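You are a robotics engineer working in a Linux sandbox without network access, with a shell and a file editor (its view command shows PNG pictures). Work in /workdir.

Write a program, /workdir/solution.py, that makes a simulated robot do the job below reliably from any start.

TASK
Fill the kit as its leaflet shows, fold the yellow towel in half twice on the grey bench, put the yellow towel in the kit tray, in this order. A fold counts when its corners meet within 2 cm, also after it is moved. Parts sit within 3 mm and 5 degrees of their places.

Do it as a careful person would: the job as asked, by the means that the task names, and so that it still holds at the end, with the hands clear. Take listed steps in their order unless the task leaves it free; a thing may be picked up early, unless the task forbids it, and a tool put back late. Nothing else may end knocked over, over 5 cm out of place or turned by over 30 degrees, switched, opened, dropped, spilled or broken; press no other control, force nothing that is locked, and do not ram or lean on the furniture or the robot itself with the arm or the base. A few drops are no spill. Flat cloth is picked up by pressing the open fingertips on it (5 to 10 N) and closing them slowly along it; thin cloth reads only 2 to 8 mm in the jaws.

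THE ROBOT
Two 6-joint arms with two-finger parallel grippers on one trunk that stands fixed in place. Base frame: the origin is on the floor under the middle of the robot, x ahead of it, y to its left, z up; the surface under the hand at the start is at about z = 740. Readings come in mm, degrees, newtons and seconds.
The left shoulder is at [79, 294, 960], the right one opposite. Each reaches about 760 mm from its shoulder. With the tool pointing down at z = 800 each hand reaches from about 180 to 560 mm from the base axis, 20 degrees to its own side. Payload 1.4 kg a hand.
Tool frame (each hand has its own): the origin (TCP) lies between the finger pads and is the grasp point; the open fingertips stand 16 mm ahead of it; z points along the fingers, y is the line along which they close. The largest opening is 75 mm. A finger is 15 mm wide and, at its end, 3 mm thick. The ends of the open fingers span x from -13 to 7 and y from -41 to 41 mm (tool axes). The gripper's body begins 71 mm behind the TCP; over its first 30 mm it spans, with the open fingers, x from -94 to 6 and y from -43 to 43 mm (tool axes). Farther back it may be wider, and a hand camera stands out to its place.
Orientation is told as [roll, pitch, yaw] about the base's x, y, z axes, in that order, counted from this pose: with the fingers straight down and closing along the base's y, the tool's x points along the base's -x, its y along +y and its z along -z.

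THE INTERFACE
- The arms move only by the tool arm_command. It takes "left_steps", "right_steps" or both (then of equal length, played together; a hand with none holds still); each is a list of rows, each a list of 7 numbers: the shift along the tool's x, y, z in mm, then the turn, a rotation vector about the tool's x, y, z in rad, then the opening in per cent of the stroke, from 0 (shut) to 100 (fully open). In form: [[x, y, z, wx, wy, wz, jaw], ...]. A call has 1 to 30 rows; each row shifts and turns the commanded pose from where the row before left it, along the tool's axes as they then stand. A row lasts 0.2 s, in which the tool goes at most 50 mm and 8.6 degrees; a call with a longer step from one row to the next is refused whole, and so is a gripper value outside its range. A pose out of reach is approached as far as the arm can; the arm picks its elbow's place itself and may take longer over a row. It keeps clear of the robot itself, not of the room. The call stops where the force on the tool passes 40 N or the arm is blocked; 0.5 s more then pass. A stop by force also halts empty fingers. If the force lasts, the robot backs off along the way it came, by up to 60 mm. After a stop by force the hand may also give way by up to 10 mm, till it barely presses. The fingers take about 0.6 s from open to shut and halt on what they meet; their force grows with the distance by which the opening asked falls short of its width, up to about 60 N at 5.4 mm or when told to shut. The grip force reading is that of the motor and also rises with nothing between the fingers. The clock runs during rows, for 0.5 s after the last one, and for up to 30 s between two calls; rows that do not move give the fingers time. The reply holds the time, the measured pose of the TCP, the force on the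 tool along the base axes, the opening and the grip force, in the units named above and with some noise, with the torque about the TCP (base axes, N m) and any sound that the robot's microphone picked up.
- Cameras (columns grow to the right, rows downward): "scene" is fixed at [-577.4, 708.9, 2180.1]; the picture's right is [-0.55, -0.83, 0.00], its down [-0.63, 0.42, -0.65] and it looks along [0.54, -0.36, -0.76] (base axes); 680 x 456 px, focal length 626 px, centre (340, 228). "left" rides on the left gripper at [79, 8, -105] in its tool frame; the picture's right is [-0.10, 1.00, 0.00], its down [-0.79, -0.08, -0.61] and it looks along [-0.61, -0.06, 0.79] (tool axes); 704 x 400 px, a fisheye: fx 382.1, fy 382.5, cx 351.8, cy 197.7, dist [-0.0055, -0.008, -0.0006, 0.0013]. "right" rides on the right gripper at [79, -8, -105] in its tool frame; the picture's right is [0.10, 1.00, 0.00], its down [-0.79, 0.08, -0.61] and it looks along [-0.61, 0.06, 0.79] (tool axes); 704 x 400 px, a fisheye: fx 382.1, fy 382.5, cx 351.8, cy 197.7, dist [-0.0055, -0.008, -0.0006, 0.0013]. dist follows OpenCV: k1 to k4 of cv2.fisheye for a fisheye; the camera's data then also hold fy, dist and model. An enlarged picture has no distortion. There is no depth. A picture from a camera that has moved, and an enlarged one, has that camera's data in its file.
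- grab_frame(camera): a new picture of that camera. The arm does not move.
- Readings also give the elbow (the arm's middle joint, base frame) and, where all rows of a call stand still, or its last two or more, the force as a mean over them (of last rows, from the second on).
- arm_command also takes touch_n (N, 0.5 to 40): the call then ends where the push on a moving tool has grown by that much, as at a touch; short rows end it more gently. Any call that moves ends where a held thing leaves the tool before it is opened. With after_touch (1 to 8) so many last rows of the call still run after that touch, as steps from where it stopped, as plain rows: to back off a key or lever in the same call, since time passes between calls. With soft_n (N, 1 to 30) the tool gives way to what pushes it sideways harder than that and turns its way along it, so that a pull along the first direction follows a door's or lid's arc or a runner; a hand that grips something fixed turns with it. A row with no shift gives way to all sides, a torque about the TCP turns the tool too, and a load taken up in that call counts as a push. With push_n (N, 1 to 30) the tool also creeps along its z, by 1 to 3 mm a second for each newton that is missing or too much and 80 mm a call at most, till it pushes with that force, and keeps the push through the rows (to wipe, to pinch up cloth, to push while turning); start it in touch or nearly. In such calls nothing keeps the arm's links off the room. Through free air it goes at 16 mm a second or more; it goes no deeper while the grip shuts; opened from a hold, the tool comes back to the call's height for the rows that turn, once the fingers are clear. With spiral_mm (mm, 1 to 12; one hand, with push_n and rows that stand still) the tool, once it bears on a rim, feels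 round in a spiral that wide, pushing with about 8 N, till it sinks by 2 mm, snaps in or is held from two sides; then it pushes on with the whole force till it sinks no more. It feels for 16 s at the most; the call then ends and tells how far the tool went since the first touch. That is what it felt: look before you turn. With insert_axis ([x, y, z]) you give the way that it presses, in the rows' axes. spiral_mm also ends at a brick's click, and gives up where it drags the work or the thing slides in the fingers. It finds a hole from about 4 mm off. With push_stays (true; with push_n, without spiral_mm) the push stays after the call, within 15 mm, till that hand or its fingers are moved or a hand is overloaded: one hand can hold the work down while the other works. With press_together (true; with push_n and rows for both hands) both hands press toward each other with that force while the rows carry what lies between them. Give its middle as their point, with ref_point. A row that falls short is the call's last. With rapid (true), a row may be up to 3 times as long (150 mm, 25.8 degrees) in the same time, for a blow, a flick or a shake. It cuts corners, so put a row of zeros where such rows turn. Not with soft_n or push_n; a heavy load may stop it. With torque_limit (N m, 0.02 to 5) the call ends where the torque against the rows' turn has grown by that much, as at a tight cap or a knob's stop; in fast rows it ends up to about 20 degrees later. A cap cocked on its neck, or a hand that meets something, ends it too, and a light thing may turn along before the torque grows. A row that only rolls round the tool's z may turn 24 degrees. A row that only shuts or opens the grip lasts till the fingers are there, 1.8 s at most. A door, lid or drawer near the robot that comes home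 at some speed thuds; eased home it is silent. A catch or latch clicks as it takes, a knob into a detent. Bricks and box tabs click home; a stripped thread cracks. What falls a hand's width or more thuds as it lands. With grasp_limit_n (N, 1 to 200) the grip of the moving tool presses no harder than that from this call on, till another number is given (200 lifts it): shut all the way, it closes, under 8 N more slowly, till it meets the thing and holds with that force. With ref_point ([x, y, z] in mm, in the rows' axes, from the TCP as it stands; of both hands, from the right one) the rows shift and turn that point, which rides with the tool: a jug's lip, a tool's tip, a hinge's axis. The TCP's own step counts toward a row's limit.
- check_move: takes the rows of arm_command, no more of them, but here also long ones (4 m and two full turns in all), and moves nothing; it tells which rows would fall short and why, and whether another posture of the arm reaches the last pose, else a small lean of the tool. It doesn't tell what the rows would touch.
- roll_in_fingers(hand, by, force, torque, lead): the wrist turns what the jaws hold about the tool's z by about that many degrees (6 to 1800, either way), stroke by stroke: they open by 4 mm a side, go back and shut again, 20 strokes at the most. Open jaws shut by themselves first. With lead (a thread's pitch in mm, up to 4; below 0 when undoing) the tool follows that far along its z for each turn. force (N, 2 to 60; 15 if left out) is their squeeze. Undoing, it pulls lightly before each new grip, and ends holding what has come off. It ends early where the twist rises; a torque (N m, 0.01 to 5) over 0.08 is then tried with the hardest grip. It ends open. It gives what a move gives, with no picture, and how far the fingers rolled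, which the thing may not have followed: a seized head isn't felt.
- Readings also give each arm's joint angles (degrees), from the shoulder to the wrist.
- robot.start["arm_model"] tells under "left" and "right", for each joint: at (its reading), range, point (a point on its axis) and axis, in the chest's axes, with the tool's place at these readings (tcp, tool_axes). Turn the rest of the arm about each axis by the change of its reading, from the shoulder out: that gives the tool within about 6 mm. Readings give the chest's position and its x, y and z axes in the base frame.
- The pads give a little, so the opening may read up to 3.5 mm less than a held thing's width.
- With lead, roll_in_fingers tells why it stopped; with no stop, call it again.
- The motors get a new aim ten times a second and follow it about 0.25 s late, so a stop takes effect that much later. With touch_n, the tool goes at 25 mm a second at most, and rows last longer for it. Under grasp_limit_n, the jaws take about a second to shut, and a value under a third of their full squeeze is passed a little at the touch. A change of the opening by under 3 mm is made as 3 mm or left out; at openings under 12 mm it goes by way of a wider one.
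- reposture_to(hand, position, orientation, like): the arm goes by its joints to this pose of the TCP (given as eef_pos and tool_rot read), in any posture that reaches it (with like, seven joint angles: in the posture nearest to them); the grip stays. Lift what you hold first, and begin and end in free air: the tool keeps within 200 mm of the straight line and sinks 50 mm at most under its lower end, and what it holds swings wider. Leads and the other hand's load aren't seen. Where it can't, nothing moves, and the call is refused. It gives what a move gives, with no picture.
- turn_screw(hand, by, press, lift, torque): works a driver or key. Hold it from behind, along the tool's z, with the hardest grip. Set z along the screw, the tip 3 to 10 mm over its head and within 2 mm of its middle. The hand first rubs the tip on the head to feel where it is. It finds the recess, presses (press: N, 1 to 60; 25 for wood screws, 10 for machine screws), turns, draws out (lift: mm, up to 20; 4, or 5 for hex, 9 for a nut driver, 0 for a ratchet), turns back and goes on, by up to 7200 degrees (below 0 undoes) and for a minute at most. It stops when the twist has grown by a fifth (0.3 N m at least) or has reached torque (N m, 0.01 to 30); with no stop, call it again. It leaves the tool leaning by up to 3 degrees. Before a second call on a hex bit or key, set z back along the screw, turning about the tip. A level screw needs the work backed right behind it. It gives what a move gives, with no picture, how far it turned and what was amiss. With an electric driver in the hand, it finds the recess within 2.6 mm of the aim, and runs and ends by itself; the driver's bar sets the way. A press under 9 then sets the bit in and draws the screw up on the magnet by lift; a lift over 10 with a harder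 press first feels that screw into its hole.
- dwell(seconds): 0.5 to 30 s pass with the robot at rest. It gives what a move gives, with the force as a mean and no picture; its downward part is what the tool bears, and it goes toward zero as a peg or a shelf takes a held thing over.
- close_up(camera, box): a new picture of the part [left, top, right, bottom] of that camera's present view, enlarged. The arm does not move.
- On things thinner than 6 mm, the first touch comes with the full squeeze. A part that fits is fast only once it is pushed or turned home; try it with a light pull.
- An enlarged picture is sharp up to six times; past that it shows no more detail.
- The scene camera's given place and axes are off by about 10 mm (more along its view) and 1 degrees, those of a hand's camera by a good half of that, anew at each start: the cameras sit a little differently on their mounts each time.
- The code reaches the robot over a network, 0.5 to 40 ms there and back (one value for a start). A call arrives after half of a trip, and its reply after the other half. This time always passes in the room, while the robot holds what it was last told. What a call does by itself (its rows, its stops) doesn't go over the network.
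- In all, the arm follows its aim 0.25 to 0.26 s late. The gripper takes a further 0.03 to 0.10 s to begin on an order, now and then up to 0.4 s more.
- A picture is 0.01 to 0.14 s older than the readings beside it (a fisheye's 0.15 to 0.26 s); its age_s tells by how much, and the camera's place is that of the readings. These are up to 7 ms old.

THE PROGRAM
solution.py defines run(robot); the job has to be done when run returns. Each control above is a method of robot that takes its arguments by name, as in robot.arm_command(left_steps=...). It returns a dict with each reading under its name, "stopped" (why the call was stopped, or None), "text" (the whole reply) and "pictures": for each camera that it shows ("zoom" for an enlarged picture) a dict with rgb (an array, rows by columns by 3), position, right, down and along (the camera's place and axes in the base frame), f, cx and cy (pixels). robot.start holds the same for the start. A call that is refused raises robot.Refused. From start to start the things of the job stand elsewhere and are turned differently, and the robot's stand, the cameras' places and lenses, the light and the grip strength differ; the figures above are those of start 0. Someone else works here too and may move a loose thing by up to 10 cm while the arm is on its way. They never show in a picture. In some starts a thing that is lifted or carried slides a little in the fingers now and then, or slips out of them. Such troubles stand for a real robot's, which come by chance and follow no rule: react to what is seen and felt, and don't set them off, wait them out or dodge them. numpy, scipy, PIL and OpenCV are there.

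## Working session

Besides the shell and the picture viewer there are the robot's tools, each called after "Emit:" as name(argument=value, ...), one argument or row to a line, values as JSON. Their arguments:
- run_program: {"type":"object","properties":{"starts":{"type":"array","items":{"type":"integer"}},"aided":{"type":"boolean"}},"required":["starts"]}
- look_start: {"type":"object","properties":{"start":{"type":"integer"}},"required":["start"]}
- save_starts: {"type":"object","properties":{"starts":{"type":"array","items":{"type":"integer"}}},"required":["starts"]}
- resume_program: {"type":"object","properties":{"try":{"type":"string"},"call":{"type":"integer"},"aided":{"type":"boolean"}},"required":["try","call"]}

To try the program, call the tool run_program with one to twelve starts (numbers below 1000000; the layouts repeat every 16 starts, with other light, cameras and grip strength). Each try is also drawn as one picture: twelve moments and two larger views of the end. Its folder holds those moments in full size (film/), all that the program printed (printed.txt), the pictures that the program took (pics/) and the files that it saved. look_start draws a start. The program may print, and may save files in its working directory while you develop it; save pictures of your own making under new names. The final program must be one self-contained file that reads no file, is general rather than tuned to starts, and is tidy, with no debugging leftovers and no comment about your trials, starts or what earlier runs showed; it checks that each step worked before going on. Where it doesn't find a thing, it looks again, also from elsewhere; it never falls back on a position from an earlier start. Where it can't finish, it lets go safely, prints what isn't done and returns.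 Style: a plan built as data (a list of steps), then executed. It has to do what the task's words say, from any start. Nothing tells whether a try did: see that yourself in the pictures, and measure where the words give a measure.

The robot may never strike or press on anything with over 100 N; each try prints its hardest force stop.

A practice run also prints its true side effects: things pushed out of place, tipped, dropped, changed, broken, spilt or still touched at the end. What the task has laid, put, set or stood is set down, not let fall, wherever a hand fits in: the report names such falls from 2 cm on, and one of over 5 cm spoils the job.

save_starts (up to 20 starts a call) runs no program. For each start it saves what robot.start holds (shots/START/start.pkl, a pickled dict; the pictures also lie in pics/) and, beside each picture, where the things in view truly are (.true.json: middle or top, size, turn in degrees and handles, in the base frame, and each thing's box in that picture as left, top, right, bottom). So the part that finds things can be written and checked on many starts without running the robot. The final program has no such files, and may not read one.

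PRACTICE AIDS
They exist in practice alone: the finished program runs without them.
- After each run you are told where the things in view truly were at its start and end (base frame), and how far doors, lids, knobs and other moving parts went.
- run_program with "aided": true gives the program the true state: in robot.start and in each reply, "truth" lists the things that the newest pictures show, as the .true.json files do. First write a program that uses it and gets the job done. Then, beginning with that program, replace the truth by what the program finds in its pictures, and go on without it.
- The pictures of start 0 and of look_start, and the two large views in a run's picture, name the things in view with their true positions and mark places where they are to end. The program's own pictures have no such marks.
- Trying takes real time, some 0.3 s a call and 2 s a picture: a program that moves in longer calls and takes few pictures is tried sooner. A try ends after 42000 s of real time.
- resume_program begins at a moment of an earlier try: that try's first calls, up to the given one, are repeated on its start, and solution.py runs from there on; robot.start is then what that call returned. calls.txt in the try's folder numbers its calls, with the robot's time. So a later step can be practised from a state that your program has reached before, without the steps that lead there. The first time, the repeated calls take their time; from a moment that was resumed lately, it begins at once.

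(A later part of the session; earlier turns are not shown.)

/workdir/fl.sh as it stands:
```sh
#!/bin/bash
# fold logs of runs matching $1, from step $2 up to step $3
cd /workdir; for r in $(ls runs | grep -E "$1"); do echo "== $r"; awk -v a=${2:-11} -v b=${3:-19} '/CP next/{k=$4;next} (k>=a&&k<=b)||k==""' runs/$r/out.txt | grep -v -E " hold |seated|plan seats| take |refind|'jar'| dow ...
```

Emit:
run_program(
  starts=[0,1,3,4,6,7,10,11,12,13,14,15],
  aided=true,
)

```text
start 0: the program ran to its end; ended at 809 s after 364 calls; force stops 0; side effects: none; picture: runs/137_start0/film.png
truly, at the start (base frame, mm): red plum stamp middle [372.0, -189.0, 760.0], turned 6.0 degrees; blue wave stamp middle [398.0, -303.0, 760.0], turned 167.0 degrees; green pine stamp middle [606.0, -168.0, 760.0], turned 37.0 degrees; purple iris stamp middle [316.0, -292.0, 760.0], turned 147.0 degrees; red ink jar middle [464.0, -340.0, 760.0], turned 137.0 degrees; blue ink jar middle [444.0, -231.0, 760.0], turned 59.0 degrees; green ink jar middle [509.0, -223.0, 760.0], turned 87.0 degrees; yellow towel middle [476.0, 320.0, 761.0], its own corners [[503.0, 335.0, 741.0], [512.0, 238.0, 748.0], [498.0, 262.0, 789.0], [377.0, 364.0, 741.0]], 28% lying open; grey bench top [585.0, 180.0, 740.0], turned 90.0 degrees; kit tray top [499.0, -5.0, 745.0], turned 90.0 degrees; kit tray middle [445.0, -5.0, 753.0], turned -90.0 degrees
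truly, at the end (base frame, mm): red plum stamp middle [306.0, 67.0, 765.0], turned -89.0 degrees; blue wave stamp middle [307.0, 15.0, 765.0], turned -89.0 degrees; green pine stamp middle [307.0, -37.0, 765.0], turned -89.0 degrees; purple iris stamp middle [308.0, -89.0, 765.0], turned -89.0 degrees; red ink jar middle [357.0, 54.0, 765.0], turned 138.0 degrees; blue ink jar middle [358.0, -10.0, 765.0], turned 46.0 degrees; green ink jar middle [359.0, -74.0, 765.0], turned 133.0 degrees; yellow towel middle [501.0, -24.0, 749.0], its own corners [[572.0, 55.0, 760.0], [576.0, 47.0, 746.0], [571.0, 56.0, 748.0], [570.0, 57.0, 759.0]], 27% lying open; grey bench top [585.0, 180.0, 740.0], turned 90.0 degrees; kit tray top [498.0, -7.0, 745.0], turned 91.0 degrees

start 1: the program ran to its end; ended at 1985 s after 755 calls; force stops 0; side effects: none; picture: runs/137_start1/film.png
truly, at the start (base frame, mm): red plum stamp middle [551.0, -199.0, 760.0], turned -67.0 degrees; blue wave stamp middle [334.0, -167.0, 760.0], turned 156.0 degrees; green pine stamp middle [480.0, -362.0, 760.0], turned -59.0 degrees; purple iris stamp middle [310.0, -283.0, 760.0], turned 82.0 degrees; red ink jar middle [302.0, -226.0, 760.0], turned -63.0 degrees; blue ink jar middle [540.0, -277.0, 760.0], turned -150.0 degrees; green ink jar middle [447.0, -282.0, 760.0], turned 86.0 degrees; yellow towel middle [399.0, 375.0, 759.0], its own corners [[425.0, 394.0, 741.0], [435.0, 286.0, 743.0], [425.0, 311.0, 793.0], [273.0, 464.0, 741.0]], 28% lying open; grey bench top [535.0, 180.0, 740.0], turned 90.0 degrees; kit tray top [449.0, -5.0, 745.0], turned 90.0 degrees; kit tray middle [395.0, -5.0, 753.0], turned -90.0 degrees
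truly, at the end (base frame, mm): red plum stamp middle [267.0, -237.0, 765.0], turned -91.0 degrees; blue wave stamp middle [266.0, -289.0, 765.0], turned -91.0 degrees; green pine stamp middle [265.0, -341.0, 765.0], turned -91.0 degrees; purple iris stamp middle [262.0, -393.0, 765.0], turned -91.0 degrees; red ink jar middle [317.0, -252.0, 765.0], turned -127.0 degrees; blue ink jar middle [315.0, -316.0, 765.0], turned -76.0 degrees; green ink jar middle [314.0, -380.0, 765.0], turned 68.0 degrees; yellow towel middle [381.0, 23.0, 744.0], its own corners [[471.0, -148.0, 741.0], [244.0, -134.0, 743.0], [266.0, 190.0, 741.0], [515.0, 156.0, 752.0]], 83% lying open; grey bench top [535.0, 180.0, 740.0], turned 90.0 degrees; kit tray top [454.0, -320.0, 745.0], turned 89.0 degrees; kit tray middle [400.0, -319.0, 753.0], turned -91.0 degrees; kit leaflet middle [724.0, -20.0, 873.0], turned -85.0 degrees

start 3: the program ran to its end; ended at 2001 s after 723 calls; force stops 0; side effects: none; picture: runs/137_start3/film.png
truly, at the start (base frame, mm): red plum stamp middle [469.0, -462.0, 760.0], turned 153.0 degrees; blue wave stamp middle [343.0, -427.0, 760.0], turned -110.0 degrees; green pine stamp middle [434.0, -355.0, 760.0], turned -116.0 degrees; purple iris stamp middle [275.0, -371.0, 760.0], turned -157.0 degrees; red ink jar middle [602.0, -404.0, 760.0], turned 125.0 degrees; blue ink jar middle [350.0, -339.0, 760.0], turned 105.0 degrees; green ink jar middle [608.0, -285.0, 760.0], turned 156.0 degrees; yellow towel middle [365.0, 190.0, 760.0], its own corners [[384.0, 218.0, 741.0], [400.0, 116.0, 745.0], [392.0, 127.0, 783.0], [249.0, 248.0, 741.0]], 27% lying open; grey bench top [535.0, 30.0, 740.0], turned 90.0 degrees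; kit tray top [449.0, -155.0, 745.0], turned 90.0 degrees; kit tray middle [395.0, -155.0, 753.0], turned -90.0 degrees
truly, at the end (base frame, mm): red plum stamp middle [266.0, -317.0, 765.0], turned -91.0 degrees; blue wave stamp middle [265.0, -369.0, 765.0], turned -91.0 degrees; green pine stamp middle [264.0, -421.0, 765.0], turned -90.0 degrees; purple iris stamp middle [263.0, -473.0, 765.0], turned -90.0 degrees; red ink jar middle [316.0, -331.0, 765.0], turned -97.0 degrees; blue ink jar middle [315.0, -395.0, 765.0], turned 91.0 degrees; green ink jar middle [314.0, -459.0, 765.0], turned -86.0 degrees; yellow towel middle [386.0, 30.0, 744.0], its own corners [[495.0, -156.0, 748.0], [264.0, -110.0, 743.0], [336.0, 203.0, 743.0], [536.0, 158.0, 741.0]], 73% lying open; grey bench top [535.0, 30.0, 740.0], turned 90.0 degrees; kit tray top [454.0, -397.0, 745.0], turned 89.0 degrees; kit tray middle [400.0, -397.0, 753.0], turned -91.0 degrees; kit leaflet middle [741.0, -22.0, 873.0], turned -97.0 degrees

start 4: the program ran to its end; ended at 1546 s after 615 calls; force stops 0; side effects: none; picture: runs/137_start4/film.png
truly, at the start (base frame, mm): red plum stamp middle [222.0, -255.0, 760.0], turned -29.0 degrees; blue wave stamp middle [512.0, -288.0, 760.0], turned -136.0 degrees; green pine stamp middle [409.0, -389.0, 760.0], turned -167.0 degrees; purple iris stamp middle [223.0, -311.0, 760.0], turned 173.0 degrees; red ink jar middle [353.0, -318.0, 760.0], turned -147.0 degrees; blue ink jar middle [319.0, -389.0, 760.0], turned -154.0 degrees; green ink jar middle [565.0, -317.0, 760.0], turned -4.0 degrees; yellow towel middle [437.0, 305.0, 761.0], its own corners [[471.0, 307.0, 741.0], [433.0, 221.0, 749.0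], [431.0, 230.0, 781.0], [374.0, 445.0, 741.0]], 29% lying open; grey bench top [535.0, 80.0, 740.0], turned 90.0 degrees; kit tray top [449.0, -105.0, 745.0], turned 90.0 degrees; kit tray middle [395.0, -105.0, 753.0], turned -90.0 degrees
truly, at the end (base frame, mm): red plum stamp middle [258.0, -31.0, 765.0], turned -89.0 degrees; blue wave stamp middle [259.0, -82.0, 765.0], turned -90.0 degrees; green pine stamp middle [258.0, -135.0, 765.0], turned -89.0 degrees; purple iris stamp middle [259.0, -186.0, 765.0], turned -89.0 degrees; red ink jar middle [308.0, -45.0, 765.0], turned -101.0 degrees; green ink jar middle [309.0, -172.0, 765.0], turned 87.0 degrees; yellow towel middle [453.0, -114.0, 750.0], its own corners [[530.0, -44.0, 750.0], [512.0, -25.0, 746.0], [519.0, -24.0, 747.0], [517.0, -32.0, 750.0]], 27% lying open; grey bench top [535.0, 80.0, 740.0], turned 90.0 degrees

start 6: the program ran to its end; ended at 1965 s after 731 calls; force stops 0; side effects: none; picture: runs/137_start6/film.png
truly, at the start (base frame, mm): red plum stamp middle [323.0, -384.0, 760.0], turned 69.0 degrees; blue wave stamp middle [600.0, -374.0, 760.0], turned -72.0 degrees; green pine stamp middle [373.0, -404.0, 760.0], turned 176.0 degrees; purple iris stamp middle [329.0, -480.0, 760.0], turned 167.0 degrees; red ink jar middle [482.0, -445.0, 760.0], turned 16.0 degrees; blue ink jar middle [387.0, -516.0, 760.0], turned 17.0 degrees; green ink jar middle [554.0, -443.0, 760.0], turned 67.0 degrees; yellow towel middle [415.0, 136.0, 760.0], its own corners [[443.0, 154.0, 741.0], [408.0, 50.0, 752.0], [431.0, 61.0, 792.0], [341.0, 261.0, 741.0]], 26% lying open; grey bench top [585.0, -20.0, 740.0], turned 90.0 degrees; kit tray top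 [499.0, -205.0, 745.0], turned 90.0 degrees; kit tray middle [445.0, -205.0, 753.0], turned -90.0 degrees
truly, at the end (base frame, mm): red plum stamp middle [310.0, -323.0, 765.0], turned -90.0 degrees; blue wave stamp middle [310.0, -376.0, 765.0], turned -90.0 degrees; green pine stamp middle [310.0, -428.0, 765.0], turned -90.0 degrees; red ink jar middle [361.0, -338.0, 765.0], turned 16.0 degrees; blue ink jar middle [361.0, -402.0, 765.0], turned 31.0 degrees; yellow towel middle [447.0, 76.0, 743.0], its own corners [[598.0, -95.0, 741.0], [288.0, -72.0, 741.0], [307.0, 251.0, 741.0], [561.0, 168.0, 741.0]], 93% lying open; grey bench top [585.0, -20.0, 740.0], turned 90.0 degrees; kit tray top [501.0, -402.0, 745.0], turned 90.0 degrees; kit leaflet middle [780.0, -172.0, 873.0], turned -94.0 degrees; kit tray middle [447.0, -402.0, 753.0], turned -90.0 degrees

start 7: the program ran to its end; ended at 879 s after 419 calls; force stops 0; side effects: kit stamp green on the floor; picture: runs/137_start7/film.png
truly, at the start (base frame, mm): red plum stamp middle [451.0, -370.0, 760.0], turned 154.0 degrees; blue wave stamp middle [568.0, -199.0, 760.0], turned -55.0 degrees; green pine stamp middle [654.0, -255.0, 760.0], turned 27.0 degrees; purple iris stamp middle [410.0, -156.0, 760.0], turned -72.0 degrees; red ink jar middle [733.0, -232.0, 760.0], turned -146.0 degrees; blue ink jar middle [547.0, -281.0, 760.0], turned 126.0 degrees; green ink jar middle [435.0, -262.0, 760.0], turned 105.0 degrees; yellow towel middle [435.0, 380.0, 759.0], its own corners [[459.0, 392.0, 741.0], [424.0, 289.0, 741.0], [448.0, 324.0, 782.0], [360.0, 477.0, 741.0]], 24% lying open; grey bench top [635.0, 180.0, 740.0], turned 90.0 degrees; kit tray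 top [549.0, -5.0, 745.0], turned 90.0 degrees; kit tray middle [495.0, -5.0, 753.0], turned -90.0 degrees
truly, at the end (base frame, mm): red plum stamp middle [359.0, 73.0, 765.0], turned -89.0 degrees; blue wave stamp middle [359.0, 21.0, 765.0], turned -91.0 degrees; green pine stamp middle [-486.0, -790.0, 14.0], turned 95.0 degrees; purple iris stamp middle [358.0, -82.0, 765.0], turned -90.0 degrees; red ink jar middle [410.0, 59.0, 765.0], turned -163.0 degrees; blue ink jar middle [410.0, -5.0, 765.0], turned 51.0 degrees; green ink jar middle [409.0, -69.0, 765.0], turned 45.0 degrees; yellow towel middle [435.0, 380.0, 759.0], its own corners [[459.0, 392.0, 741.0], [424.0, 289.0, 741.0], [448.0, 324.0, 782.0], [360.0, 477.0, 741.0]], 24% lying open; grey bench top [635.0, 180.0, 740.0], turned 90.0 degrees; kit tray top [549.0, -5.0, 745.0], turned 90.0 degrees; kit tray middle [495.0, -5.0, 753.0], turned -90.0 degrees

start 10: the program ran to its end; ended at 921 s after 413 calls; force stops 0; side effects: none; picture: runs/137_start10/film.png
truly, at the start (base frame, mm): red plum stamp middle [310.0, -403.0, 760.0], turned -28.0 degrees; blue wave stamp middle [598.0, -376.0, 760.0], turned -109.0 degrees; green pine stamp middle [544.0, -471.0, 760.0], turned -115.0 degrees; purple iris stamp middle [427.0, -497.0, 760.0], turned 57.0 degrees; red ink jar middle [487.0, -341.0, 760.0], turned 179.0 degrees; blue ink jar middle [467.0, -406.0, 760.0], turned -47.0 degrees; green ink jar middle [683.0, -385.0, 760.0], turned 134.0 degrees; yellow towel middle [446.0, 258.0, 761.0], its own corners [[474.0, 273.0, 741.0], [459.0, 171.0, 755.0], [434.0, 174.0, 765.0], [379.0, 389.0, 741.0]], 27% lying open; grey bench top [585.0, 30.0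, 740.0], turned 90.0 degrees; kit tray top [499.0, -155.0, 745.0], turned 90.0 degrees; kit tray middle [445.0, -155.0, 753.0], turned -90.0 degrees
truly, at the end (base frame, mm): red plum stamp middle [310.0, -82.0, 765.0], turned -89.0 degrees; blue wave stamp middle [311.0, -134.0, 765.0], turned -89.0 degrees; green pine stamp middle [312.0, -186.0, 765.0], turned -89.0 degrees; purple iris stamp middle [312.0, -237.0, 765.0], turned -89.0 degrees; red ink jar middle [362.0, -95.0, 765.0], turned 69.0 degrees; blue ink jar middle [363.0, -158.0, 765.0], turned 61.0 degrees; green ink jar middle [364.0, -223.0, 765.0], turned 118.0 degrees; yellow towel middle [505.0, -167.0, 750.0], its own corners [[579.0, -92.0, 746.0], [544.0, -77.0, 746.0], [578.0, -78.0, 746.0], [576.0, -86.0, 750.0]], 27% lying open; grey bench top [585.0, 30.0, 740.0], turned 90.0 degrees

start 11: the program ran to its end; ended at 1034 s after 457 calls; force stops 0; side effects: none; picture: runs/137_start11/film.png
truly, at the start (base frame, mm): red plum stamp middle [572.0, -308.0, 760.0], turned -174.0 degrees; blue wave stamp middle [640.0, -223.0, 760.0], turned 39.0 degrees; green pine stamp middle [423.0, -368.0, 760.0], turned 5.0 degrees; purple iris stamp middle [440.0, -276.0, 760.0], turned 77.0 degrees; red ink jar middle [359.0, -236.0, 760.0], turned 89.0 degrees; blue ink jar middle [669.0, -369.0, 760.0], turned 170.0 degrees; green ink jar middle [510.0, -262.0, 760.0], turned -135.0 degrees; yellow towel middle [484.0, 264.0, 761.0], its own corners [[507.0, 295.0, 741.0], [512.0, 177.0, 745.0], [497.0, 196.0, 800.0], [373.0, 349.0, 741.0]], 26% lying open; grey bench top [635.0, 130.0, 740.0], turned 90.0 degrees; kit tray top [549.0, -55.0, 745.0],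 turned 90.0 degrees; kit tray middle [495.0, -55.0, 753.0], turned -90.0 degrees
truly, at the end (base frame, mm): red plum stamp middle [360.0, 19.0, 765.0], turned -90.0 degrees; blue wave stamp middle [360.0, -33.0, 765.0], turned -90.0 degrees; green pine stamp middle [361.0, -85.0, 765.0], turned -90.0 degrees; purple iris stamp middle [362.0, -137.0, 765.0], turned -90.0 degrees; red ink jar middle [411.0, 6.0, 765.0], turned 115.0 degrees; blue ink jar middle [411.0, -58.0, 765.0], turned 179.0 degrees; green ink jar middle [412.0, -122.0, 765.0], turned -176.0 degrees; yellow towel middle [558.0, -75.0, 751.0], its own corners [[652.0, -7.0, 751.0], [643.0, -17.0, 746.0], [627.0, -1.0, 748.0], [605.0, -16.0, 749.0]], 27% lying open; grey bench top [635.0, 130.0, 740.0], turned 90.0 degrees; kit tray top [551.0, -57.0, 745.0], turned 90.0 degrees

start 12: the program ran to its end; ended at 1849 s after 709 calls; force stops 0; side effects: none; picture: runs/137_start12/film.png
truly, at the start (base frame, mm): red plum stamp middle [544.0, -384.0, 760.0], turned -145.0 degrees; blue wave stamp middle [236.0, -366.0, 760.0], turned -152.0 degrees; green pine stamp middle [437.0, -390.0, 760.0], turned 10.0 degrees; purple iris stamp middle [486.0, -334.0, 760.0], turned -20.0 degrees; red ink jar middle [313.0, -261.0, 760.0], turned 162.0 degrees; blue ink jar middle [334.0, -370.0, 760.0], turned -70.0 degrees; green ink jar middle [480.0, -277.0, 760.0], turned 2.0 degrees; yellow towel middle [368.0, 324.0, 759.0], its own corners [[394.0, 341.0, 741.0], [380.0, 239.0, 746.0], [397.0, 271.0, 793.0], [275.0, 432.0, 741.0]], 26% lying open; grey bench top [535.0, 80.0, 740.0], turned 90.0 degrees; kit tray top [449.0, -105.0, 745.0], turned 90.0 degrees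; kit tray middle [395.0, -105.0, 753.0], turned -90.0 degrees
truly, at the end (base frame, mm): red plum stamp middle [265.0, -319.0, 765.0], turned -91.0 degrees; blue wave stamp middle [264.0, -371.0, 765.0], turned -91.0 degrees; green pine stamp middle [263.0, -423.0, 765.0], turned -91.0 degrees; purple iris stamp middle [262.0, -476.0, 765.0], turned -91.0 degrees; red ink jar middle [316.0, -334.0, 765.0], turned 60.0 degrees; blue ink jar middle [314.0, -398.0, 765.0], turned -41.0 degrees; green ink jar middle [314.0, -463.0, 765.0], turned -58.0 degrees; yellow towel middle [451.0, -31.0, 748.0], its own corners [[561.0, -35.0, 741.0], [550.0, 1.0, 741.0], [562.0, -6.0, 741.0], [521.0, -55.0, 741.0]], 28% lying open; grey bench top [535.0, 80.0, 740.0], turned 90.0 degrees; kit tray top [454.0, -400.0, 745.0], turned 89.0 degrees; kit leaflet middle [728.0, -167.0, 873.0], turned -96.0 degrees; kit tray middle [400.0, -400.0, 753.0], turned -91.0 degrees

start 13: the program ran to its end; ended at 838 s after 381 calls; force stops 0; side effects: none; picture: runs/137_start13/film.png
truly, at the start (base frame, mm): red plum stamp middle [718.0, -157.0, 760.0], turned -113.0 degrees; blue wave stamp middle [350.0, -208.0, 760.0], turned 11.0 degrees; green pine stamp middle [687.0, -241.0, 760.0], turned -31.0 degrees; purple iris stamp middle [463.0, -267.0, 760.0], turned -54.0 degrees; red ink jar middle [565.0, -260.0, 760.0], turned 40.0 degrees; blue ink jar middle [496.0, -368.0, 760.0], turned 31.0 degrees; green ink jar middle [362.0, -284.0, 760.0], turned -12.0 degrees; yellow towel middle [428.0, 282.0, 761.0], its own corners [[457.0, 287.0, 741.0], [433.0, 188.0, 755.0], [425.0, 210.0, 794.0], [332.0, 401.0, 741.0]], 28% lying open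; grey bench top [585.0, 130.0, 740.0], turned 90.0 degrees; kit tray top [499.0, -55.0, 745.0], turned 90.0 degrees; kit tray middle [445.0, -55.0, 753.0], turned -90.0 degrees
truly, at the end (base frame, mm): red plum stamp middle [310.0, 19.0, 765.0], turned -91.0 degrees; blue wave stamp middle [309.0, -33.0, 765.0], turned -90.0 degrees; green pine stamp middle [309.0, -86.0, 765.0], turned -90.0 degrees; purple iris stamp middle [309.0, -138.0, 765.0], turned -90.0 degrees; red ink jar middle [360.0, 4.0, 765.0], turned -72.0 degrees; blue ink jar middle [362.0, -60.0, 765.0], turned 17.0 degrees; green ink jar middle [361.0, -123.0, 765.0], turned -88.0 degrees; yellow towel middle [500.0, -67.0, 750.0], its own corners [[565.0, 19.0, 749.0], [596.0, -35.0, 746.0], [560.0, 27.0, 746.0], [564.0, 29.0, 748.0]], 29% lying open; grey bench top [585.0, 130.0, 740.0], turned 90.0 degrees; kit tray top [500.0, -59.0, 745.0], turned 90.0 degrees

start 14: the program ran to its end; ended at 863 s after 412 calls; force stops 0; side effects: none; picture: runs/137_start14/film.png
truly, at the start (base frame, mm): red plum stamp middle [508.0, -364.0, 760.0], turned 20.0 degrees; blue wave stamp middle [716.0, -202.0, 760.0], turned -113.0 degrees; green pine stamp middle [366.0, -326.0, 760.0], turned -123.0 degrees; purple iris stamp middle [332.0, -246.0, 760.0], turned 19.0 degrees; red ink jar middle [454.0, -298.0, 760.0], turned 61.0 degrees; blue ink jar middle [425.0, -220.0, 760.0], turned 34.0 degrees; green ink jar middle [284.0, -323.0, 760.0], turned 16.0 degrees; yellow towel middle [472.0, 237.0, 761.0], its own corners [[501.0, 253.0, 742.0], [480.0, 156.0, 746.0], [487.0, 171.0, 790.0], [400.0, 325.0, 741.0]], 25% lying open; grey bench top [585.0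, 130.0, 740.0], turned 90.0 degrees; kit tray top [499.0, -55.0, 745.0], turned 90.0 degrees; kit tray middle [445.0, -55.0, 753.0], turned -90.0 degrees
truly, at the end (base frame, mm): red plum stamp middle [308.0, 17.0, 765.0], turned -90.0 degrees; blue wave stamp middle [308.0, -35.0, 765.0], turned -90.0 degrees; green pine stamp middle [308.0, -87.0, 765.0], turned -90.0 degrees; purple iris stamp middle [309.0, -139.0, 765.0], turned -90.0 degrees; red ink jar middle [359.0, 4.0, 765.0], turned 33.0 degrees; blue ink jar middle [360.0, -60.0, 765.0], turned 34.0 degrees; green ink jar middle [360.0, -124.0, 765.0], turned 94.0 degrees; yellow towel middle [493.0, -64.0, 749.0], its own corners [[582.0, 2.0, 752.0], [576.0, -7.0, 746.0], [572.0, 12.0, 747.0], [577.0, 10.0, 746.0]], 27% lying open; grey bench top [585.0, 130.0, 740.0], turned 90.0 degrees; kit tray top [499.0, -59.0, 745.0], turned 90.0 degrees

start 15: the program ran to its end; ended at 972 s after 422 calls; force stops 0; side effects: none; picture: runs/137_start15/film.png
truly, at the start (base frame, mm): red plum stamp middle [614.0, -334.0, 760.0], turned -79.0 degrees; blue wave stamp middle [350.0, -277.0, 760.0], turned 97.0 degrees; green pine stamp middle [711.0, -236.0, 760.0], turned -129.0 degrees; purple iris stamp middle [368.0, -354.0, 760.0], turned -96.0 degrees; red ink jar middle [537.0, -265.0, 760.0], turned 67.0 degrees; blue ink jar middle [427.0, -309.0, 760.0], turned 27.0 degrees; green ink jar middle [475.0, -469.0, 760.0], turned 50.0 degrees; yellow towel middle [439.0, 262.0, 761.0], its own corners [[463.0, 266.0, 741.0], [458.0, 172.0, 743.0], [462.0, 208.0, 787.0], [337.0, 334.0, 741.0]], 27% lying open; grey bench top [635.0, 80.0, 740.0], turned 90.0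 degrees; kit tray top [549.0, -105.0, 745.0], turned 90.0 degrees; kit tray middle [495.0, -105.0, 753.0], turned -90.0 degrees
truly, at the end (base frame, mm): red plum stamp middle [364.0, -27.0, 765.0], turned -91.0 degrees; blue wave stamp middle [364.0, -80.0, 765.0], turned -90.0 degrees; green pine stamp middle [364.0, -132.0, 765.0], turned -91.0 degrees; purple iris stamp middle [362.0, -184.0, 765.0], turned -90.0 degrees; red ink jar middle [416.0, -42.0, 765.0], turned 156.0 degrees; blue ink jar middle [415.0, -106.0, 765.0], turned 40.0 degrees; green ink jar middle [414.0, -170.0, 765.0], turned 63.0 degrees; yellow towel middle [565.0, -125.0, 750.0], its own corners [[642.0, -62.0, 746.0], [620.0, -51.0, 746.0], [647.0, -47.0, 746.0], [626.0, -70.0, 752.0]], 27% lying open; grey bench top [635.0, 80.0, 740.0], turned 90.0 degrees; kit tray top [554.0, -107.0, 745.0], turned 90.0 degrees
```

```bash
cd /workdir && python3 sm.py ^137
```

```text
Traceback (most recent call last):
  File "/workdir/sm.py", line 9, in <module>
    m=re.search(r'\] -?\d+ \[(\d+)\. (\d+)\.\] (\d+)',l);s=f'{m[1]}x{m[2]}/{m[3]}'
                                                              ~^^^
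TypeError: 'NoneType' object is not subscriptable
```

```bash
cd /workdir && sed -i 's/\\\[(\\d+)\\\. (\\d+)\\\.\\\]/\\[(\\S+?)\\.? (\\S+?)\\.?\\]/' sm.py && python3 sm.py ^137; ./fl.sh '^137_start(0|4|10|11|12|13|14|15)$' 13 16 'pinch|release|free|F2|alone|middle|turned' 150
```

```text
137_start0 .26 T .49 H233 .57 H211 .86 x H238 .94 F1@292(166x315/5 e3,21) F2@321(-14x162/4 e63) TRAY@343(160x167/4 e17) t1447
137_start1 .28 T .34 H260 .71 x H243 .88 x H254 .82 H239 .89 x H250 .96 F1@367(155x336/12 e10,23) F2@395(227x152/15 e24) <<398:the towel's corners do not meet>> .25 T .23 T .49 H285 .71 H213 .82 H243 .8 H241 .79 H239 <<558:towel does not lie open yet>> .85 H234 .88 H250 .89 x H267 .84 x H252 .94 H244 .78 x H246 .83 H256 <<754:towel does not lie open yet>> t3816
137_start10 .27 T .64 H261 .81 H266 .87 H260 .82 H252 .81 H252 .93 F1@342(154x335/8 e10,13) F2@370(-317x154/12 e37) TRAY@394(173x162/9 e39) t1701
137_start11 .28 T .44 H278 .56 x H211 <<255:not get where they were sent>> .77 H211 .65 H233 .88 H237 .88 H226 .92 F1@386(164x315/6 e10,44) F2@414(102x165/2 e46) TRAY@437(159x172/7 e46) t1856
137_start12 .26 T .61 H222 .85 H230 .87 H185 .85 H215 .85 H238 .92 F1@336(168x316/3 e7,10) F2@365(-2660x166/23 e6,29) <<368:the towel's corners do not meet>> .28 T .29 T .36 H170 .81 H221 .83 H235 .8 H237 .84 H231 <<527:towel does not lie open yet>> .79 H242 .92 H237 .82 H233 .87 H243 .9 H238 .98 F1@675(168x317/4 e7,23) F2@704(135x167/12 e64) <<707:the towel's corners do not meet>> t3352
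137_start13 .28 T .52 H267 .68 H226 .94 F1@307(165x320/10 e25,30) F2@335(131x162/4 e67) TRAY@360(177x176/14 e4,63) t1194
137_start14 .24 T .49 H247 .47 H156 .87 H219 .94 F1@341(167x314/5 e5,5) F2@370(351x166/6 e28) TRAY@393(161x173/7 e18) t1438
137_start15 .25 T .57 H251 .81 x H250 .9 H237 .97 H241 .95 F1@348(156x333/7 e3,26) F2@377(-54x155/8 e32) TRAY@401(171x161/9 e31) t1700
137_start3 .27 T .32 H131 .34 H216 .51 H218 .54 H224 .54 H221 .47 H233 <<348:towel does not lie open yet>> .61 H263 .68 H255 .74 H228 .92 H245 .92 x H255 .88 H259 .9 x H254 <<532:towel does not lie open yet>> .83 H259 .94 H251 .94 H250 .84 x H251 .95 x H273 .85 x H256 .93 H252 <<722:towel does not lie open yet>> t3849
137_start4 .28 T .55 H234 .88 x H261 .85 H247 .85 x H265 .86 H255 .87 H255 <<371:towel does not lie open yet>> .8 H265 .88 H256 .92 x H255 .87 H207 .7 H241 .95 H264 .96 F1@543(156x336/3 e3,10) F2@572(-13x157/7 e30) TRAY@595(171x161/7 e27) t2880
137_start6 .25 T .38 H135 .45 H261 .59 H250 .95 H245 .87 H238 .87 H233 <<357:towel does not lie open yet>> .97 x H243 .79 H229 .95 H229 .85 H234 .87 x H230 .83 H235 .98 F1@543(166x315/7 e5,8) F2@572(-405x172/15 e46) <<576:the towel's corners do not meet>> .26 T .23 T .27 T .32 T .28 T .58 H199 .72 H203 <<730:towel does not lie open yet>> t3689
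137_start7 <<310:kit's parts could not be found>> <<363:kit's parts could not be found>> <<418:kit's parts could not be found>> t817
== 137_start0
301: tent [-99 2 65] [[44,119,11],[35,-108,22],[38,-113,1],[43,116,8]]
306: wad 5.0
306: ridge 5.0 [[-99,2,64],[20,-3,18]] [[43,116,11],[36,-90,22],[42,-83,1],[41,114,8]]
309: hung 5.2/12.7N z141 5.0/33.2N z137 [188,111,31] [[-12,-30,2],[-4,-2,4],[-48,-59,17]] SPREAD 78
310: laid 5.3/13.3N z9 5.2/33.9N z16 [[112,-23,10],[51,-37,1],[106,-37,1],[110,-29,10]]
314: slid 5.2/12.6N z15 32.0/0.1N z17 [[113,-19,10],[53,-40,1],[108,-35,1],[111,-26,10]]
321: shape 0.12 [61 37] 50 [-14 162] 4 [-7,3,4,-7] [54,-40,1] [[54,6,0],[59,21,10],[57,15,10]] SPREAD 63
332: out 0.7/0.1N z202 20.0/0.0N z88 [139,-261,6] [[-4,8,2],[-5,10,14],[-4,10,17]] SPREAD 20
== 137_start10
351: tent [-94 1 64] [[40,-132,2],[34,-122,1],[43,135,1],[43,125,4]]
355: ridge 4.6 [[-94,1,64],[12,-1,16]] [[46,-111,2],[38,-101,1],[42,124,1],[42,116,5]]
358: hung 4.4/10.1N z149 4.6/10.9N z147 [169,247,20] [[9,-6,1],[16,-28,12],[17,3,16]] SPREAD 34
359: laid 4.6/10.8N z12 4.8/11.8N z10 [125,126,1] [[-14,34,0],[3,15,0],[-4,6,4]] SPREAD 37
363: slid 4.4/10.0N z14 31.5/0.0N z20 [125,128,1] [[-15,34,0],[4,16,0],[-3,6,4]] SPREAD 37
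370: shape 0.13 [189 306] 46 [-317 154] 12 [-214,8,13,-202] [125,128,1] [[-15,34,0],[4,16,0],[-3,6,4]] SPREAD 37
383: out 0.0/1.4N z208 20.5/0.0N z83 [135,-176,6] [[-35,15,0],[1,14,0],[-2,7,4]] SPREAD 38
== 137_start11
395: tent [-99 1 62] [[45,133,6],[45,-126,8],[37,-121,1],[7,112,1]]
399: ridge 6.9 [[-99,1,62],[19,-2,16]] [[45,123,6],[46,-117,7],[39,-112,1],[6,107,1]]
402: hung 3.9/10.9N z140 6.6/7.0N z138 [125,129,12] [[13,20,4],[-17,8,7],[-2,-19,11]] SPREAD 42
403: laid 4.2/11.7N z8 6.6/7.7N z10 [57,26,1] [[1,18,1],[-23,25,2],[18,5,5]] SPREAD 46
407: slid 4.2/11.3N z11 32.4/0.0N z20 [57,28,1] [[0,18,1],[-25,23,2],[18,5,4]] SPREAD 47
414: shape 0.13 [-22 48] 51 [102 165] 2 [19,2,3,13] [57,28,1] [[0,18,1],[-25,23,2],[17,5,4]] SPREAD 46
426: out 0.6/0.1N z205 20.4/0.2N z81 [150,-273,6] [[-16,16,2],[11,11,3],[-37,1,3]] SPREAD 49
== 137_start12
345: tent [-99 1 65] [[44,119,11],[42,-116,5],[39,-122,1],[47,114,1]]
350: wad 12.2
350: ridge 12.2 [[-99,1,65],[21,-1,16]] [[43,118,11],[44,-101,3],[40,-116,1],[46,113,1]]
353: hung 5.3/11.4N z140 12.2/27.8N z139 [[244,179,24],[207,166,35],[177,132,1],[172,142,1]]
354: laid 5.4/12.1N z13 12.2/28.1N z8 [[170,74,1],[139,71,1],[156,116,2],[157,132,6]]
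358: slid 5.3/11.8N z17 32.5/0.1N z18 [[167,71,4],[139,70,1],[158,137,1],[156,142,2]]
365: shape 0.15 [638 1381] 66 [-2660 166] 23 [-1846,22,6,-1868] [[168,71,4],[139,70,1],[159,137,1],[157,143,2]]
368: FAIL check the second fold the towel's corners do not meet
684: tent [-97 1 71] [[38,-125,1],[38,118,1],[39,124,2],[27,-111,17]]
689: wad 14.6
689: ridge 14.6 [[-97,1,70],[22,1,19]] [[40,-114,1],[37,114,1],[40,118,2],[30,-92,17]]
692: hung 5.3/10.9N z149 14.6/31.1N z145 [229,195,8] [[-10,1,1],[7,-32,19],[-14,-39,44]] SPREAD 60
693: laid 5.3/11.5N z15 14.6/31.2N z10 [168,72,1] [[-11,36,0],[1,31,0],[-39,-19,0]] SPREAD 64
697: slid 5.3/11.4N z20 32.1/0.0N z23 [165,69,1] [[-10,36,0],[2,29,0],[-40,-19,0]] SPREAD 64
704: shape 0.14 [69 92] 53 [135 167] 12 [40,13,4,35] [165,69,1] [[-10,36,0],[2,29,0],[-40,-19,0]] SPREAD 64
707: FAIL check the second fold the towel's corners do not meet
== 137_start13
316: tent [-98 1 63] [[35,133,1],[45,-112,4],[23,-124,2],[53,114,1]]
320: ridge 5.3 [[-99,2,63],[18,-0,18]] [[36,124,1],[48,-96,4],[26,-112,2],[51,108,1]]
323: hung 5.0/5.4N z141 5.0/9.5N z141 [196,138,22] [[-2,-1,2],[-11,-10,5],[-33,-38,23]] SPREAD 55
324: laid 5.0/12.5N z9 5.3/10.5N z13 [125,31,1] [[-47,-43,0],[-10,-10,0],[-4,-12,1]] SPREAD 64
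328: slid 5.0/11.6N z13 32.3/0.0N z19 [78,-11,1] [[38,36,0],[47,48,2],[44,35,2]] SPREAD 67
335: shape 0.13 [24 37] 49 [131 162] 4 [40,6,5,31] [78,-11,1] [[38,36,0],[47,48,1],[44,35,2]] SPREAD 67
343: wad 10.9
348: out 0.0/16.4N z208 19.8/0.1N z80 [[122,-235,9],[153,-290,6],[118,-227,6],[122,-225,8]]
== 137_start14
350: tent [-99 -2 65] [[43,122,6],[37,-126,1],[34,-129,1],[41,124,1]]
355: ridge 5.5 [[-99,-1,65],[24,-2,21]] [[42,118,6],[35,-108,2],[33,-115,1],[40,119,1]]
358: hung 5.5/6.3N z137 5.5/10.2N z140 [179,154,14] [[9,14,6],[16,14,14],[5,-14,16]] SPREAD 30
359: laid 5.5/5.6N z7 5.5/10.1N z10 [122,34,1] [[-4,-26,2],[-4,6,2],[2,-8,4]] SPREAD 32
363: slid 5.5/5.6N z14 31.6/0.1N z22 [123,27,1] [[-9,-22,2],[-3,5,2],[2,-9,3]] SPREAD 28
370: shape 0.12 [-51 -49] 48 [351 166] 6 [219,5,7,191] [122,27,1] [[-9,-22,2],[3,-9,3],[-2,5,3]] SPREAD 28
382: out 0.0/0.6N z198 19.9/0.2N z84 [137,-261,6] [[1,16,0],[-4,18,1],[6,9,6]] SPREAD 18
== 137_start15
357: wad 3.6
358: tent [-91 -4 65] [[41,-117,3],[45,-118,1],[47,123,1],[33,99,2]]
362: ridge 4.9 [[-91,-3,65],[14,-2,17]] [[40,-108,3],[44,-108,1],[46,117,1],[34,93,2]]
365: hung 3.4/31.0N z150 4.9/9.2N z147 [124,191,30] [[15,-9,0],[-4,-4,3],[-3,12,17]] SPREAD 32
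366: laid 3.4/30.4N z13 5.0/9.5N z14 [60,63,1] [[-7,26,0],[11,16,0],[-20,16,7]] SPREAD 32
370: slid 3.4/31.0N z16 32.2/0.0N z19 [61,65,1] [[-8,25,0],[11,16,0],[-20,13,6]] SPREAD 32
377: shape 0.12 [37 151] 46 [-54 155] 8 [-33,6,7,-31] [61,65,1] [[-8,25,0],[11,16,0],[-20,13,6]] SPREAD 32
390: out 0.0/3.9N z199 19.8/0.1N z85 [150,-249,6] [[-20,11,0],[6,14,0],[-16,-6,6]] SPREAD 30
== 137_start4
552: tent [-93 -1 61] [[46,-121,9],[48,-129,1],[42,132,1],[43,130,2]]
557: ridge 4.6 [[-93,-0,62],[18,-1,21]] [[41,-113,8],[45,-109,1],[41,121,1],[42,114,2]]
560: hung 3.8/10.0N z147 4.6/12.3N z148 [222,209,18] [[3,-7,4],[8,-14,13],[9,1,14]] SPREAD 21
561: laid 4.1/12.1N z11 4.8/10.3N z14 [178,79,1] [[-6,6,1],[-7,-1,7],[-10,-17,12]] SPREAD 26
565: slid 3.8/10.1N z12 32.1/0.0N z21 [172,91,1] [[7,-5,0],[0,-7,6],[-2,-26,14]] SPREAD 30
572: shape 0.12 [131 140] 46 [-13 157] 7 [-3,9,3,-7] [172,91,1] [[7,-5,0],[0,-7,6],[-2,-26,14]] SPREAD 30
584: out 0.0/14.3N z203 20.2/0.0N z82 [124,-207,6] [[7,1,0],[18,-20,4],[5,-6,4]] SPREAD 27
```

```bash
cd /workdir && grep -n -i -E "green|FAIL|STOP" runs/137_start7/out.txt | cut -c1-200 | head -20; cat src/f_kit.py
```

```text
50:173: STOP stopped in row 8 right hand: the held thing left the tool; the commanded pose is now the measured one
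59:213: STOP stopped in row 8 right hand: the held thing left the tool; the commanded pose is now the measured one
65:241: STOP stopped in row 10 right hand: the held thing left the tool; the commanded pose is now the measured one
69:252: STOP stopped in row 8 right hand: the held thing left the tool; the commanded pose is now the measured one
70:310: FAIL put the stamps in their pockets 1 of the kit's parts could not be found
72:363: FAIL find the kit's parts 1 of the kit's parts could not be found
74:418: FAIL find the kit's parts 1 of the kit's parts could not be found


# ---------------------------------------------------------------- filling the kit

GRIP_HEIGHT, PAD_AHEAD, CARRY_HEIGHT = 36.0, 8.0, 54.0
JAW_SPARE = 18.0
# A part that lies on its side is gripped this far above its axis, to keep the slanting fingers off the bench.
LYING_LIFT = 5.0


def hand_points(arm, opening):
    """The hand's outline, with further points all along the fingers."""
    shares = np.array([0.1, 0.2, 0.35, 0.5, 0.75])[:, None, None]
    fingers = [hull[:4] + shares * (hull[4:] - hull[:4]) for hull in gripper_hulls(opening, 84)[:2]]
    return np.vstack([arm.outline(opening), *fingers[0], *fingers[1]])


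def parts_room(work, points, but):
    """Distance of points from all parts but one."""
    room = np.full(points.shape[:-1], 500.0)
    for order, frame in known_frames(work, but).items():
        x, y, z = np.moveaxis(apply(inverse(frame), points), -1, 0)
        across = [np.hypot(x, y)] if order.kind == "jar" else [abs(x), abs(y)]
        along = np.maximum(z - PART_HEIGHT, -z)
        room = np.minimum(room, outside(*np.subtract(across, HALF_WIDTH[order.kind]), along))
    return room


def hand_merit(work, order, tools, opening):
    """How freely the hand can come down to each pose and rise again; negative where it cannot."""
    arm = work.right
    above = shifted(tools, CARRY_HEIGHT * UP)
    merit = np.min([arm.slack(tools) - 1.5, arm.slack(above) - 1.5,
                    arm.body_room(tools) - 6, arm.body_room(above) - 6], 0)
    shape = hand_points(arm, opening)
    points, margin = apply_each(tools[merit > 0], shape), np.where(shape[:, 2] > -10, 0, 6)
    rooms = [points[..., 2] - margin - 1, work.leaflet_room(points) - 6, parts_room(work, points, order) - 3,
             work.tray_room(points) - margin + 1]
    merit[merit > 0] = np.minimum(merit[merit > 0], np.min(rooms, (0, 2), initial=8))
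    return merit


def grip_pose(yaw, lean, roll=0.0):
    """The hand's pose in the frame of the part that it grips."""
    return pose((GRIP_HEIGHT - PAD_AHEAD) * UP, hand_axes(yaw, lean, roll)) @ pose([0, 0, -PAD_AHEAD])


def grips(work, order, askew, spare):
    """Ways to take a part: the hand's poses, how the part then sits in it, and their merits."""
    part = work.parts[order]
    yaws = np.arange(0, 360, 10) if order.kind == "jar" else np.add.outer(np.arange(0, 360, 90), askew)
    leans = np.arange(-180, 180, 4) if part.fallen else np.arange(-24, 57, 4)
    yaw, lean, roll = (axis.ravel() for axis in np.meshgrid(yaws, leans, np.arange(-12, 13, 4)))
    higher = pose(part.frame[2, :3] * [LYING_LIFT, LYING_LIFT, (2 * GRIP_HEIGHT - PART_HEIGHT) * (part.frame[2, 2] < -0.5)])
    tools = part.frame @ higher @ grip_pose(yaw, lean, roll)
    slew = wrapped(yaw, 90) * (order.kind == "stamp")
    holds = inverse(higher @ grip_pose(yaw - slew, lean))
    merit = hand_merit(work, order, tools, 2 * HALF_WIDTH[order.kind] + spare)
    fit = merit > 0
    return tools[fit], holds[fit], (merit - 0.1 * abs(lean) - 0.5 * abs(roll) - 0.3 * abs(slew))[fit]


def seats(work, order):
    """The poses in which a part may sit in its pocket."""
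    yaws = np.arange(0, 360, 15) if order.kind == "jar" else np.zeros(1)
    return work.tray @ order.frame @ pose([0, 0, 0], turn(np.radians(yaws)[:, None] * UP))


def resting_places(work, order):
    """Free places on the bench, within easy reach, where a part can be stood and taken anew."""
    arm = work.right
    points = raised(grid(*BENCH + [[50, 50], [0, -700]], 20), 15).reshape(-1, 3)
    room = np.min([parts_room(work, points, order), work.tray_room(points), work.leaflet_room(points)], 0)
    ease = np.minimum(room, 70) - 0.3 * abs(length(points[:, :2] - arm.shoulder[:2]) - 370)
    chosen = raised(points[room > 40][np.argsort(-ease[room > 40])[:12]])
    return np.array([pose(place, yawed(yaw)) for place in chosen for yaw in range(0, 360, 30)]).reshape(-1, 4, 4)


def lying_places(work, order):
    """Poses in which a part that cannot be stood up in one go can be laid, so that it can be from there."""
    lying = resting_places(work, order) @ twist([-PART_HEIGHT / 2, 0, HALF_WIDTH[order.kind], 0, 90, 0])
    ease = np.min([hand_merit(work, order, lying @ twist([-LYING_LIFT, 0, 0, slew, 0, 0]) @ grip_pose(0, 52), STROKE / 2)
                   for slew in (-20, 20)], 0)
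    return np.array([place @ pose([0, 0, 0], yawed(yaw)) for place in lying[ease > 0] for yaw in range(0, 360, 90)]).reshape(-1, 4, 4)


def best_goal(work, order, hold, goals):
    """The one among these poses of a part that is easiest to reach with the part so held, or None."""
    tools = goals @ inverse(hold)
    merit = hand_merit(work, order, tools, 2 * HALF_WIDTH[order.kind] + 8)
    effort = abs(work.right.angles_for(tools)[:, 5]) + abs(heading(goals[:, :3, 0])) / 100
    ease = np.where(merit > 0, merit - effort, -np.inf)
    return goals[np.argmax(ease)] if (merit > 0).any() else None


def plan_transfer(work, order, destination, spare):
    """The best grip, hold and goal that take a part to one of the poses that `destination` gives."""
    if work.parts[order].fallen and destination is seats:
        return None
    tools, holds, merits = grips(work, order, [0] if destination is seats else np.arange(-40, 41, 10), spare)
    goals = destination(work, order)
    lowest = apply_each(goals[:4, None] @ inverse(holds), work.right.outline(STROKE / 2))[..., 2].min(-1)
    usable = np.flatnonzero((lowest > 3).any(0))
    for k in usable[np.argsort(-merits[usable])][:150]:
        goal = best_goal(work, order, holds[k], goals)
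        if goal is not None:
            return tools[k], holds[k], goal
    return None


def holding(arm, order):
    return arm.width > 2 * HALF_WIDTH[order.kind] - 6


def seen_hold(view, tool, kind, hold):
    """How the part sits in the hand by this picture; it may have slid or swung in the fingers."""
    frame = fit_part(view, tool, kind, tool @ hold, (9, 1, 14, 0, 21, 0))
    return hold if frame is None else inverse(tool) @ frame


def drawn_back(tool, share=1.0):
    """The pose from which the hand goes in for this grip."""
    return shifted(tool @ pose([0, 0, -24 * share]), 18 * share * UP)


def aim(work, order, tool):
    """Look at the part from just above; returns the corrected grip, or None if the part is elsewhere."""
    arm, expected = work.right, work.parts[order]
    work.tag = 'hover'
    view = work.look(arm)
    noticed = not expected.fallen and order in notice_parts(work, view, expected.place + [[-130], [130]])
    distance, angle = gap(expected.frame, work.parts[order].frame)
    if distance > 8 or angle > 10:
        log('moved', distance, angle)
        return None
    frame = fit_part(view, arm.tool, order.kind, work.parts[order].frame, (14, 12, 14, 0, 0, 0))
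    log('take', order.kind, round(heading(order.tint)), expected.place, noticed, view.dbg)
    if frame is None and not noticed:
        find_parts(work, [order])
        return None
    return shifted(tool, (work.parts[order].frame if frame is None else frame)[:3, 3] - expected.frame[:3, 3])


def take(work, order, tool, spare):
    """Grip the part and lift it; returns whether it is in the hand."""
    arm = work.right
    arm.jaw = 2 * HALF_WIDTH[order.kind] + spare
    work.swing(arm, drawn_back(tool), GRIP_HEIGHT + CARRY_HEIGHT)
    tool = aim(work, order, tool)
    if tool is None:
        return False
    work.move({arm: [drawn_back(tool, 0.65), shifted(tool, 1.5 * UP)]}, step=10, rest=1)
    work.settle({arm: tool}, 3, 2)
    work.set_jaws({arm: 0}, grasp_limit_n=40)
    work.move({arm: [shifted(tool, CARRY_HEIGHT * UP)]}, step=18)
    if holding(arm, order):
        del work.parts[order]
    return holding(arm, order)


def tray_near(work, view):
    """The tray's pose as this picture shows it, if it is still where it was."""
    return track_tray(view, work.tray, (12, 8, 5, 3, 2, 2), work.taken, (10, 10, 3, 1, 1, 3))


def line_up(work, order, hold, seat):
    """Bring the held part just over its pocket; returns how it is held and where the seat is."""
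    arm, tray = work.right, work.tray
    for clearance in (22, 18):
        view = work.look(arm)
        VIEWS[-1].update(hold=hold, kind=order.kind)
        hold = seen_hold(view, arm.tool, order.kind, hold)
        d = view.dbg
        view.hide(body_points(order.kind, arm.tool @ hold, 2), 2)
        tray = tray_near(work, view)
        log('  hold', *d, 'tray', view.dbg)
        if tray is None or not holding(arm, order):
            return hold, None
        work.tray = levelled(tray)
        work.move({arm: [shifted(tray @ seat @ inverse(hold), clearance * UP)]}, step=12, rest=1)
    return hold, tray @ seat


def sink(work, hold, seat):
    """Lower the part into its pocket; if it lands on the foam, try again a little to each side."""
    arm, goal = work.right, seat @ inverse(hold)
    depth = FOAM_TOP - TRAY_FLOOR

    def offset():
        return (inverse(seat) @ arm.tool @ hold)[:3, 3]

    o = []
    for aside in [np.zeros(2), *2.2 * toward(heading(goal[:3, 0]) + np.array([0, 180, 90, 270]))]:
        above = shifted(goal, raised(aside, depth + 4))
        work.move({arm: [above]}, step=4, rest=1)
        work.settle({arm: above}, 1.8, 2)
        work.move({arm: [shifted(arm.aim, raised(0.4 * (above - arm.tool)[:2, 3], -depth - 1))]}, step=4, rest=1)
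        o.append(offset())
        if offset()[2] < depth - 4:
            work.move({arm: [shifted(arm.aim, -5 * UP)]}, step=3, rest=1)
        if offset()[2] < 3:
            log('  down', len(o), *o, offset(), SETTLE[-2:])
            return True
    log('  stuck', *o)
    return False


def is_seated(work, view, order):
    """Whether the picture shows the part down in its pocket, the right way round."""
    tray = tray_near(work, view)
    seat = (work.tray if tray is None else tray) @ order.frame
    for part in parts_in(work, view, seat[:2, 3] + [[-40], [40]], seat[2, 3]):
        distance, angle = gap(seat, part.turned_like(order).frame)
        log('  seated', view.dbg, round(distance, 1), round(angle, 1), part.dbg)
        if order_for(work, part) is order and distance < 2.5 and (order.kind == "jar" or angle < 4):
            return True
    return False


def insert(work, order, hold, seat):
    """Put the held part into its pocket, and take it up again as long as it does not sit well."""
    arm, width = work.right, 2 * HALF_WIDTH[order.kind]
    seat = inverse(work.tray) @ seat
    for _ in range(3):
        above = shifted(work.tray @ seat @ inverse(hold), (CARRY_HEIGHT - TRAY_FLOOR) * UP)
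        if not (work.swing(arm, above, GRIP_HEIGHT + CARRY_HEIGHT) and holding(arm, order)):
            break
        work.tag = 'held'
        hold, place = line_up(work, order, hold, seat)
        if place is None:
            refind_tray(work, arm)
        elif sink(work, hold, place):
            goal = arm.tool
            work.move({arm: [goal]})
            work.set_jaws({arm: width + 8})
            work.move({arm: [shifted(goal, 25 * UP)]}, step=9)
            arm.jaw = width + JAW_SPARE
            work.move({arm: [shifted(goal, 55 * UP)]}, rest=2)
            work.filled.add(order)
            work.tag = 'done'
            if is_seated(work, work.look(arm), order):
                return
            work.filled.remove(order)
            work.move({arm: [shifted(goal, 4 * UP)]}, step=12, rest=1)
            work.set_jaws({arm: 0})
    set_down(work, order, hold, best_goal(work, order, hold, resting_places(work, order)))


def set_down(work, order, hold, place):
    """Stand the held part on the bench, and see where it is."""
    arm = work.right
    if holding(arm, order):
        if place is None:
            raise Failure(f"there is no room to set the {order.kind} down")
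        work.swing(arm, shifted(place @ inverse(hold), 22 * UP), GRIP_HEIGHT + CARRY_HEIGHT)
        goal = place @ inverse(seen_hold(work.look(arm), arm.tool, order.kind, hold))
        work.move({arm: [shifted(goal, 8 * UP), shifted(goal, -UP)]}, step=5, rest=1)
        work.set_jaws({arm: 2 * HALF_WIDTH[order.kind] + JAW_SPARE})
        work.move({arm: [shifted(goal, 45 * UP)]}, step=15, rest=2)
        work.tag = 'rest'
        if order in notice_parts(work, work.look(arm), place[:2, 3] + [[-80], [80]]):
            return
    find_parts(work, [order])


def fill_pockets(work, kind):
    """Put all parts of this kind into their pockets, the nearest first."""
    for _ in range(25):
        pending = [order for order in work.parts if order.kind == kind]
        if not pending:
            return
        pending.sort(key=lambda order: length(work.parts[order].place - work.right.shoulder[:2]))
        for destination, spare, order in itertools.product((seats, resting_places, lying_places),
                                                           (JAW_SPARE, JAW_SPARE / 2), pending):
            transfer = plan_transfer(work, order, destination, spare)
            if transfer:
                break
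        else:
            raise Failure(f"no {kind} that is left can be reached")
        tool, hold, goal = transfer
        log('plan', destination.__name__, told({work.right: tool}))
        if take(work, order, tool, spare):
            (insert if destination is seats else set_down)(work, order, hold, goal)
    raise Failure(f"not every {kind} went into its pocket")


def check_kit(work):
    """See that every part sits in its pocket; those that do not count as loose again."""
    doubtful = list(work.orders)
    for within in (400, 330, 290):
        tops = apply(work.tray, raised([order.place for order in doubtful], TRAY_FLOOR + PART_HEIGHT))
        marks = np.vstack([foam_marks(work)[::4], (tops[:, None] + raised(25 * section("jar", 4)[0])).reshape(-1, 3)])
        work.face(work.right, marks, border=30, within=within, steepness=0.8)
        work.tag = 'kit'
        view = work.look(work.right)
        doubtful = [order for order in doubtful if not is_seated(work, view, order)]
        log('kit', len(doubtful))
        if not doubtful:
            return
    work.filled -= set(doubtful)
    raise Failure(f"{len(doubtful)} of the kit's parts are not in their pockets")
```

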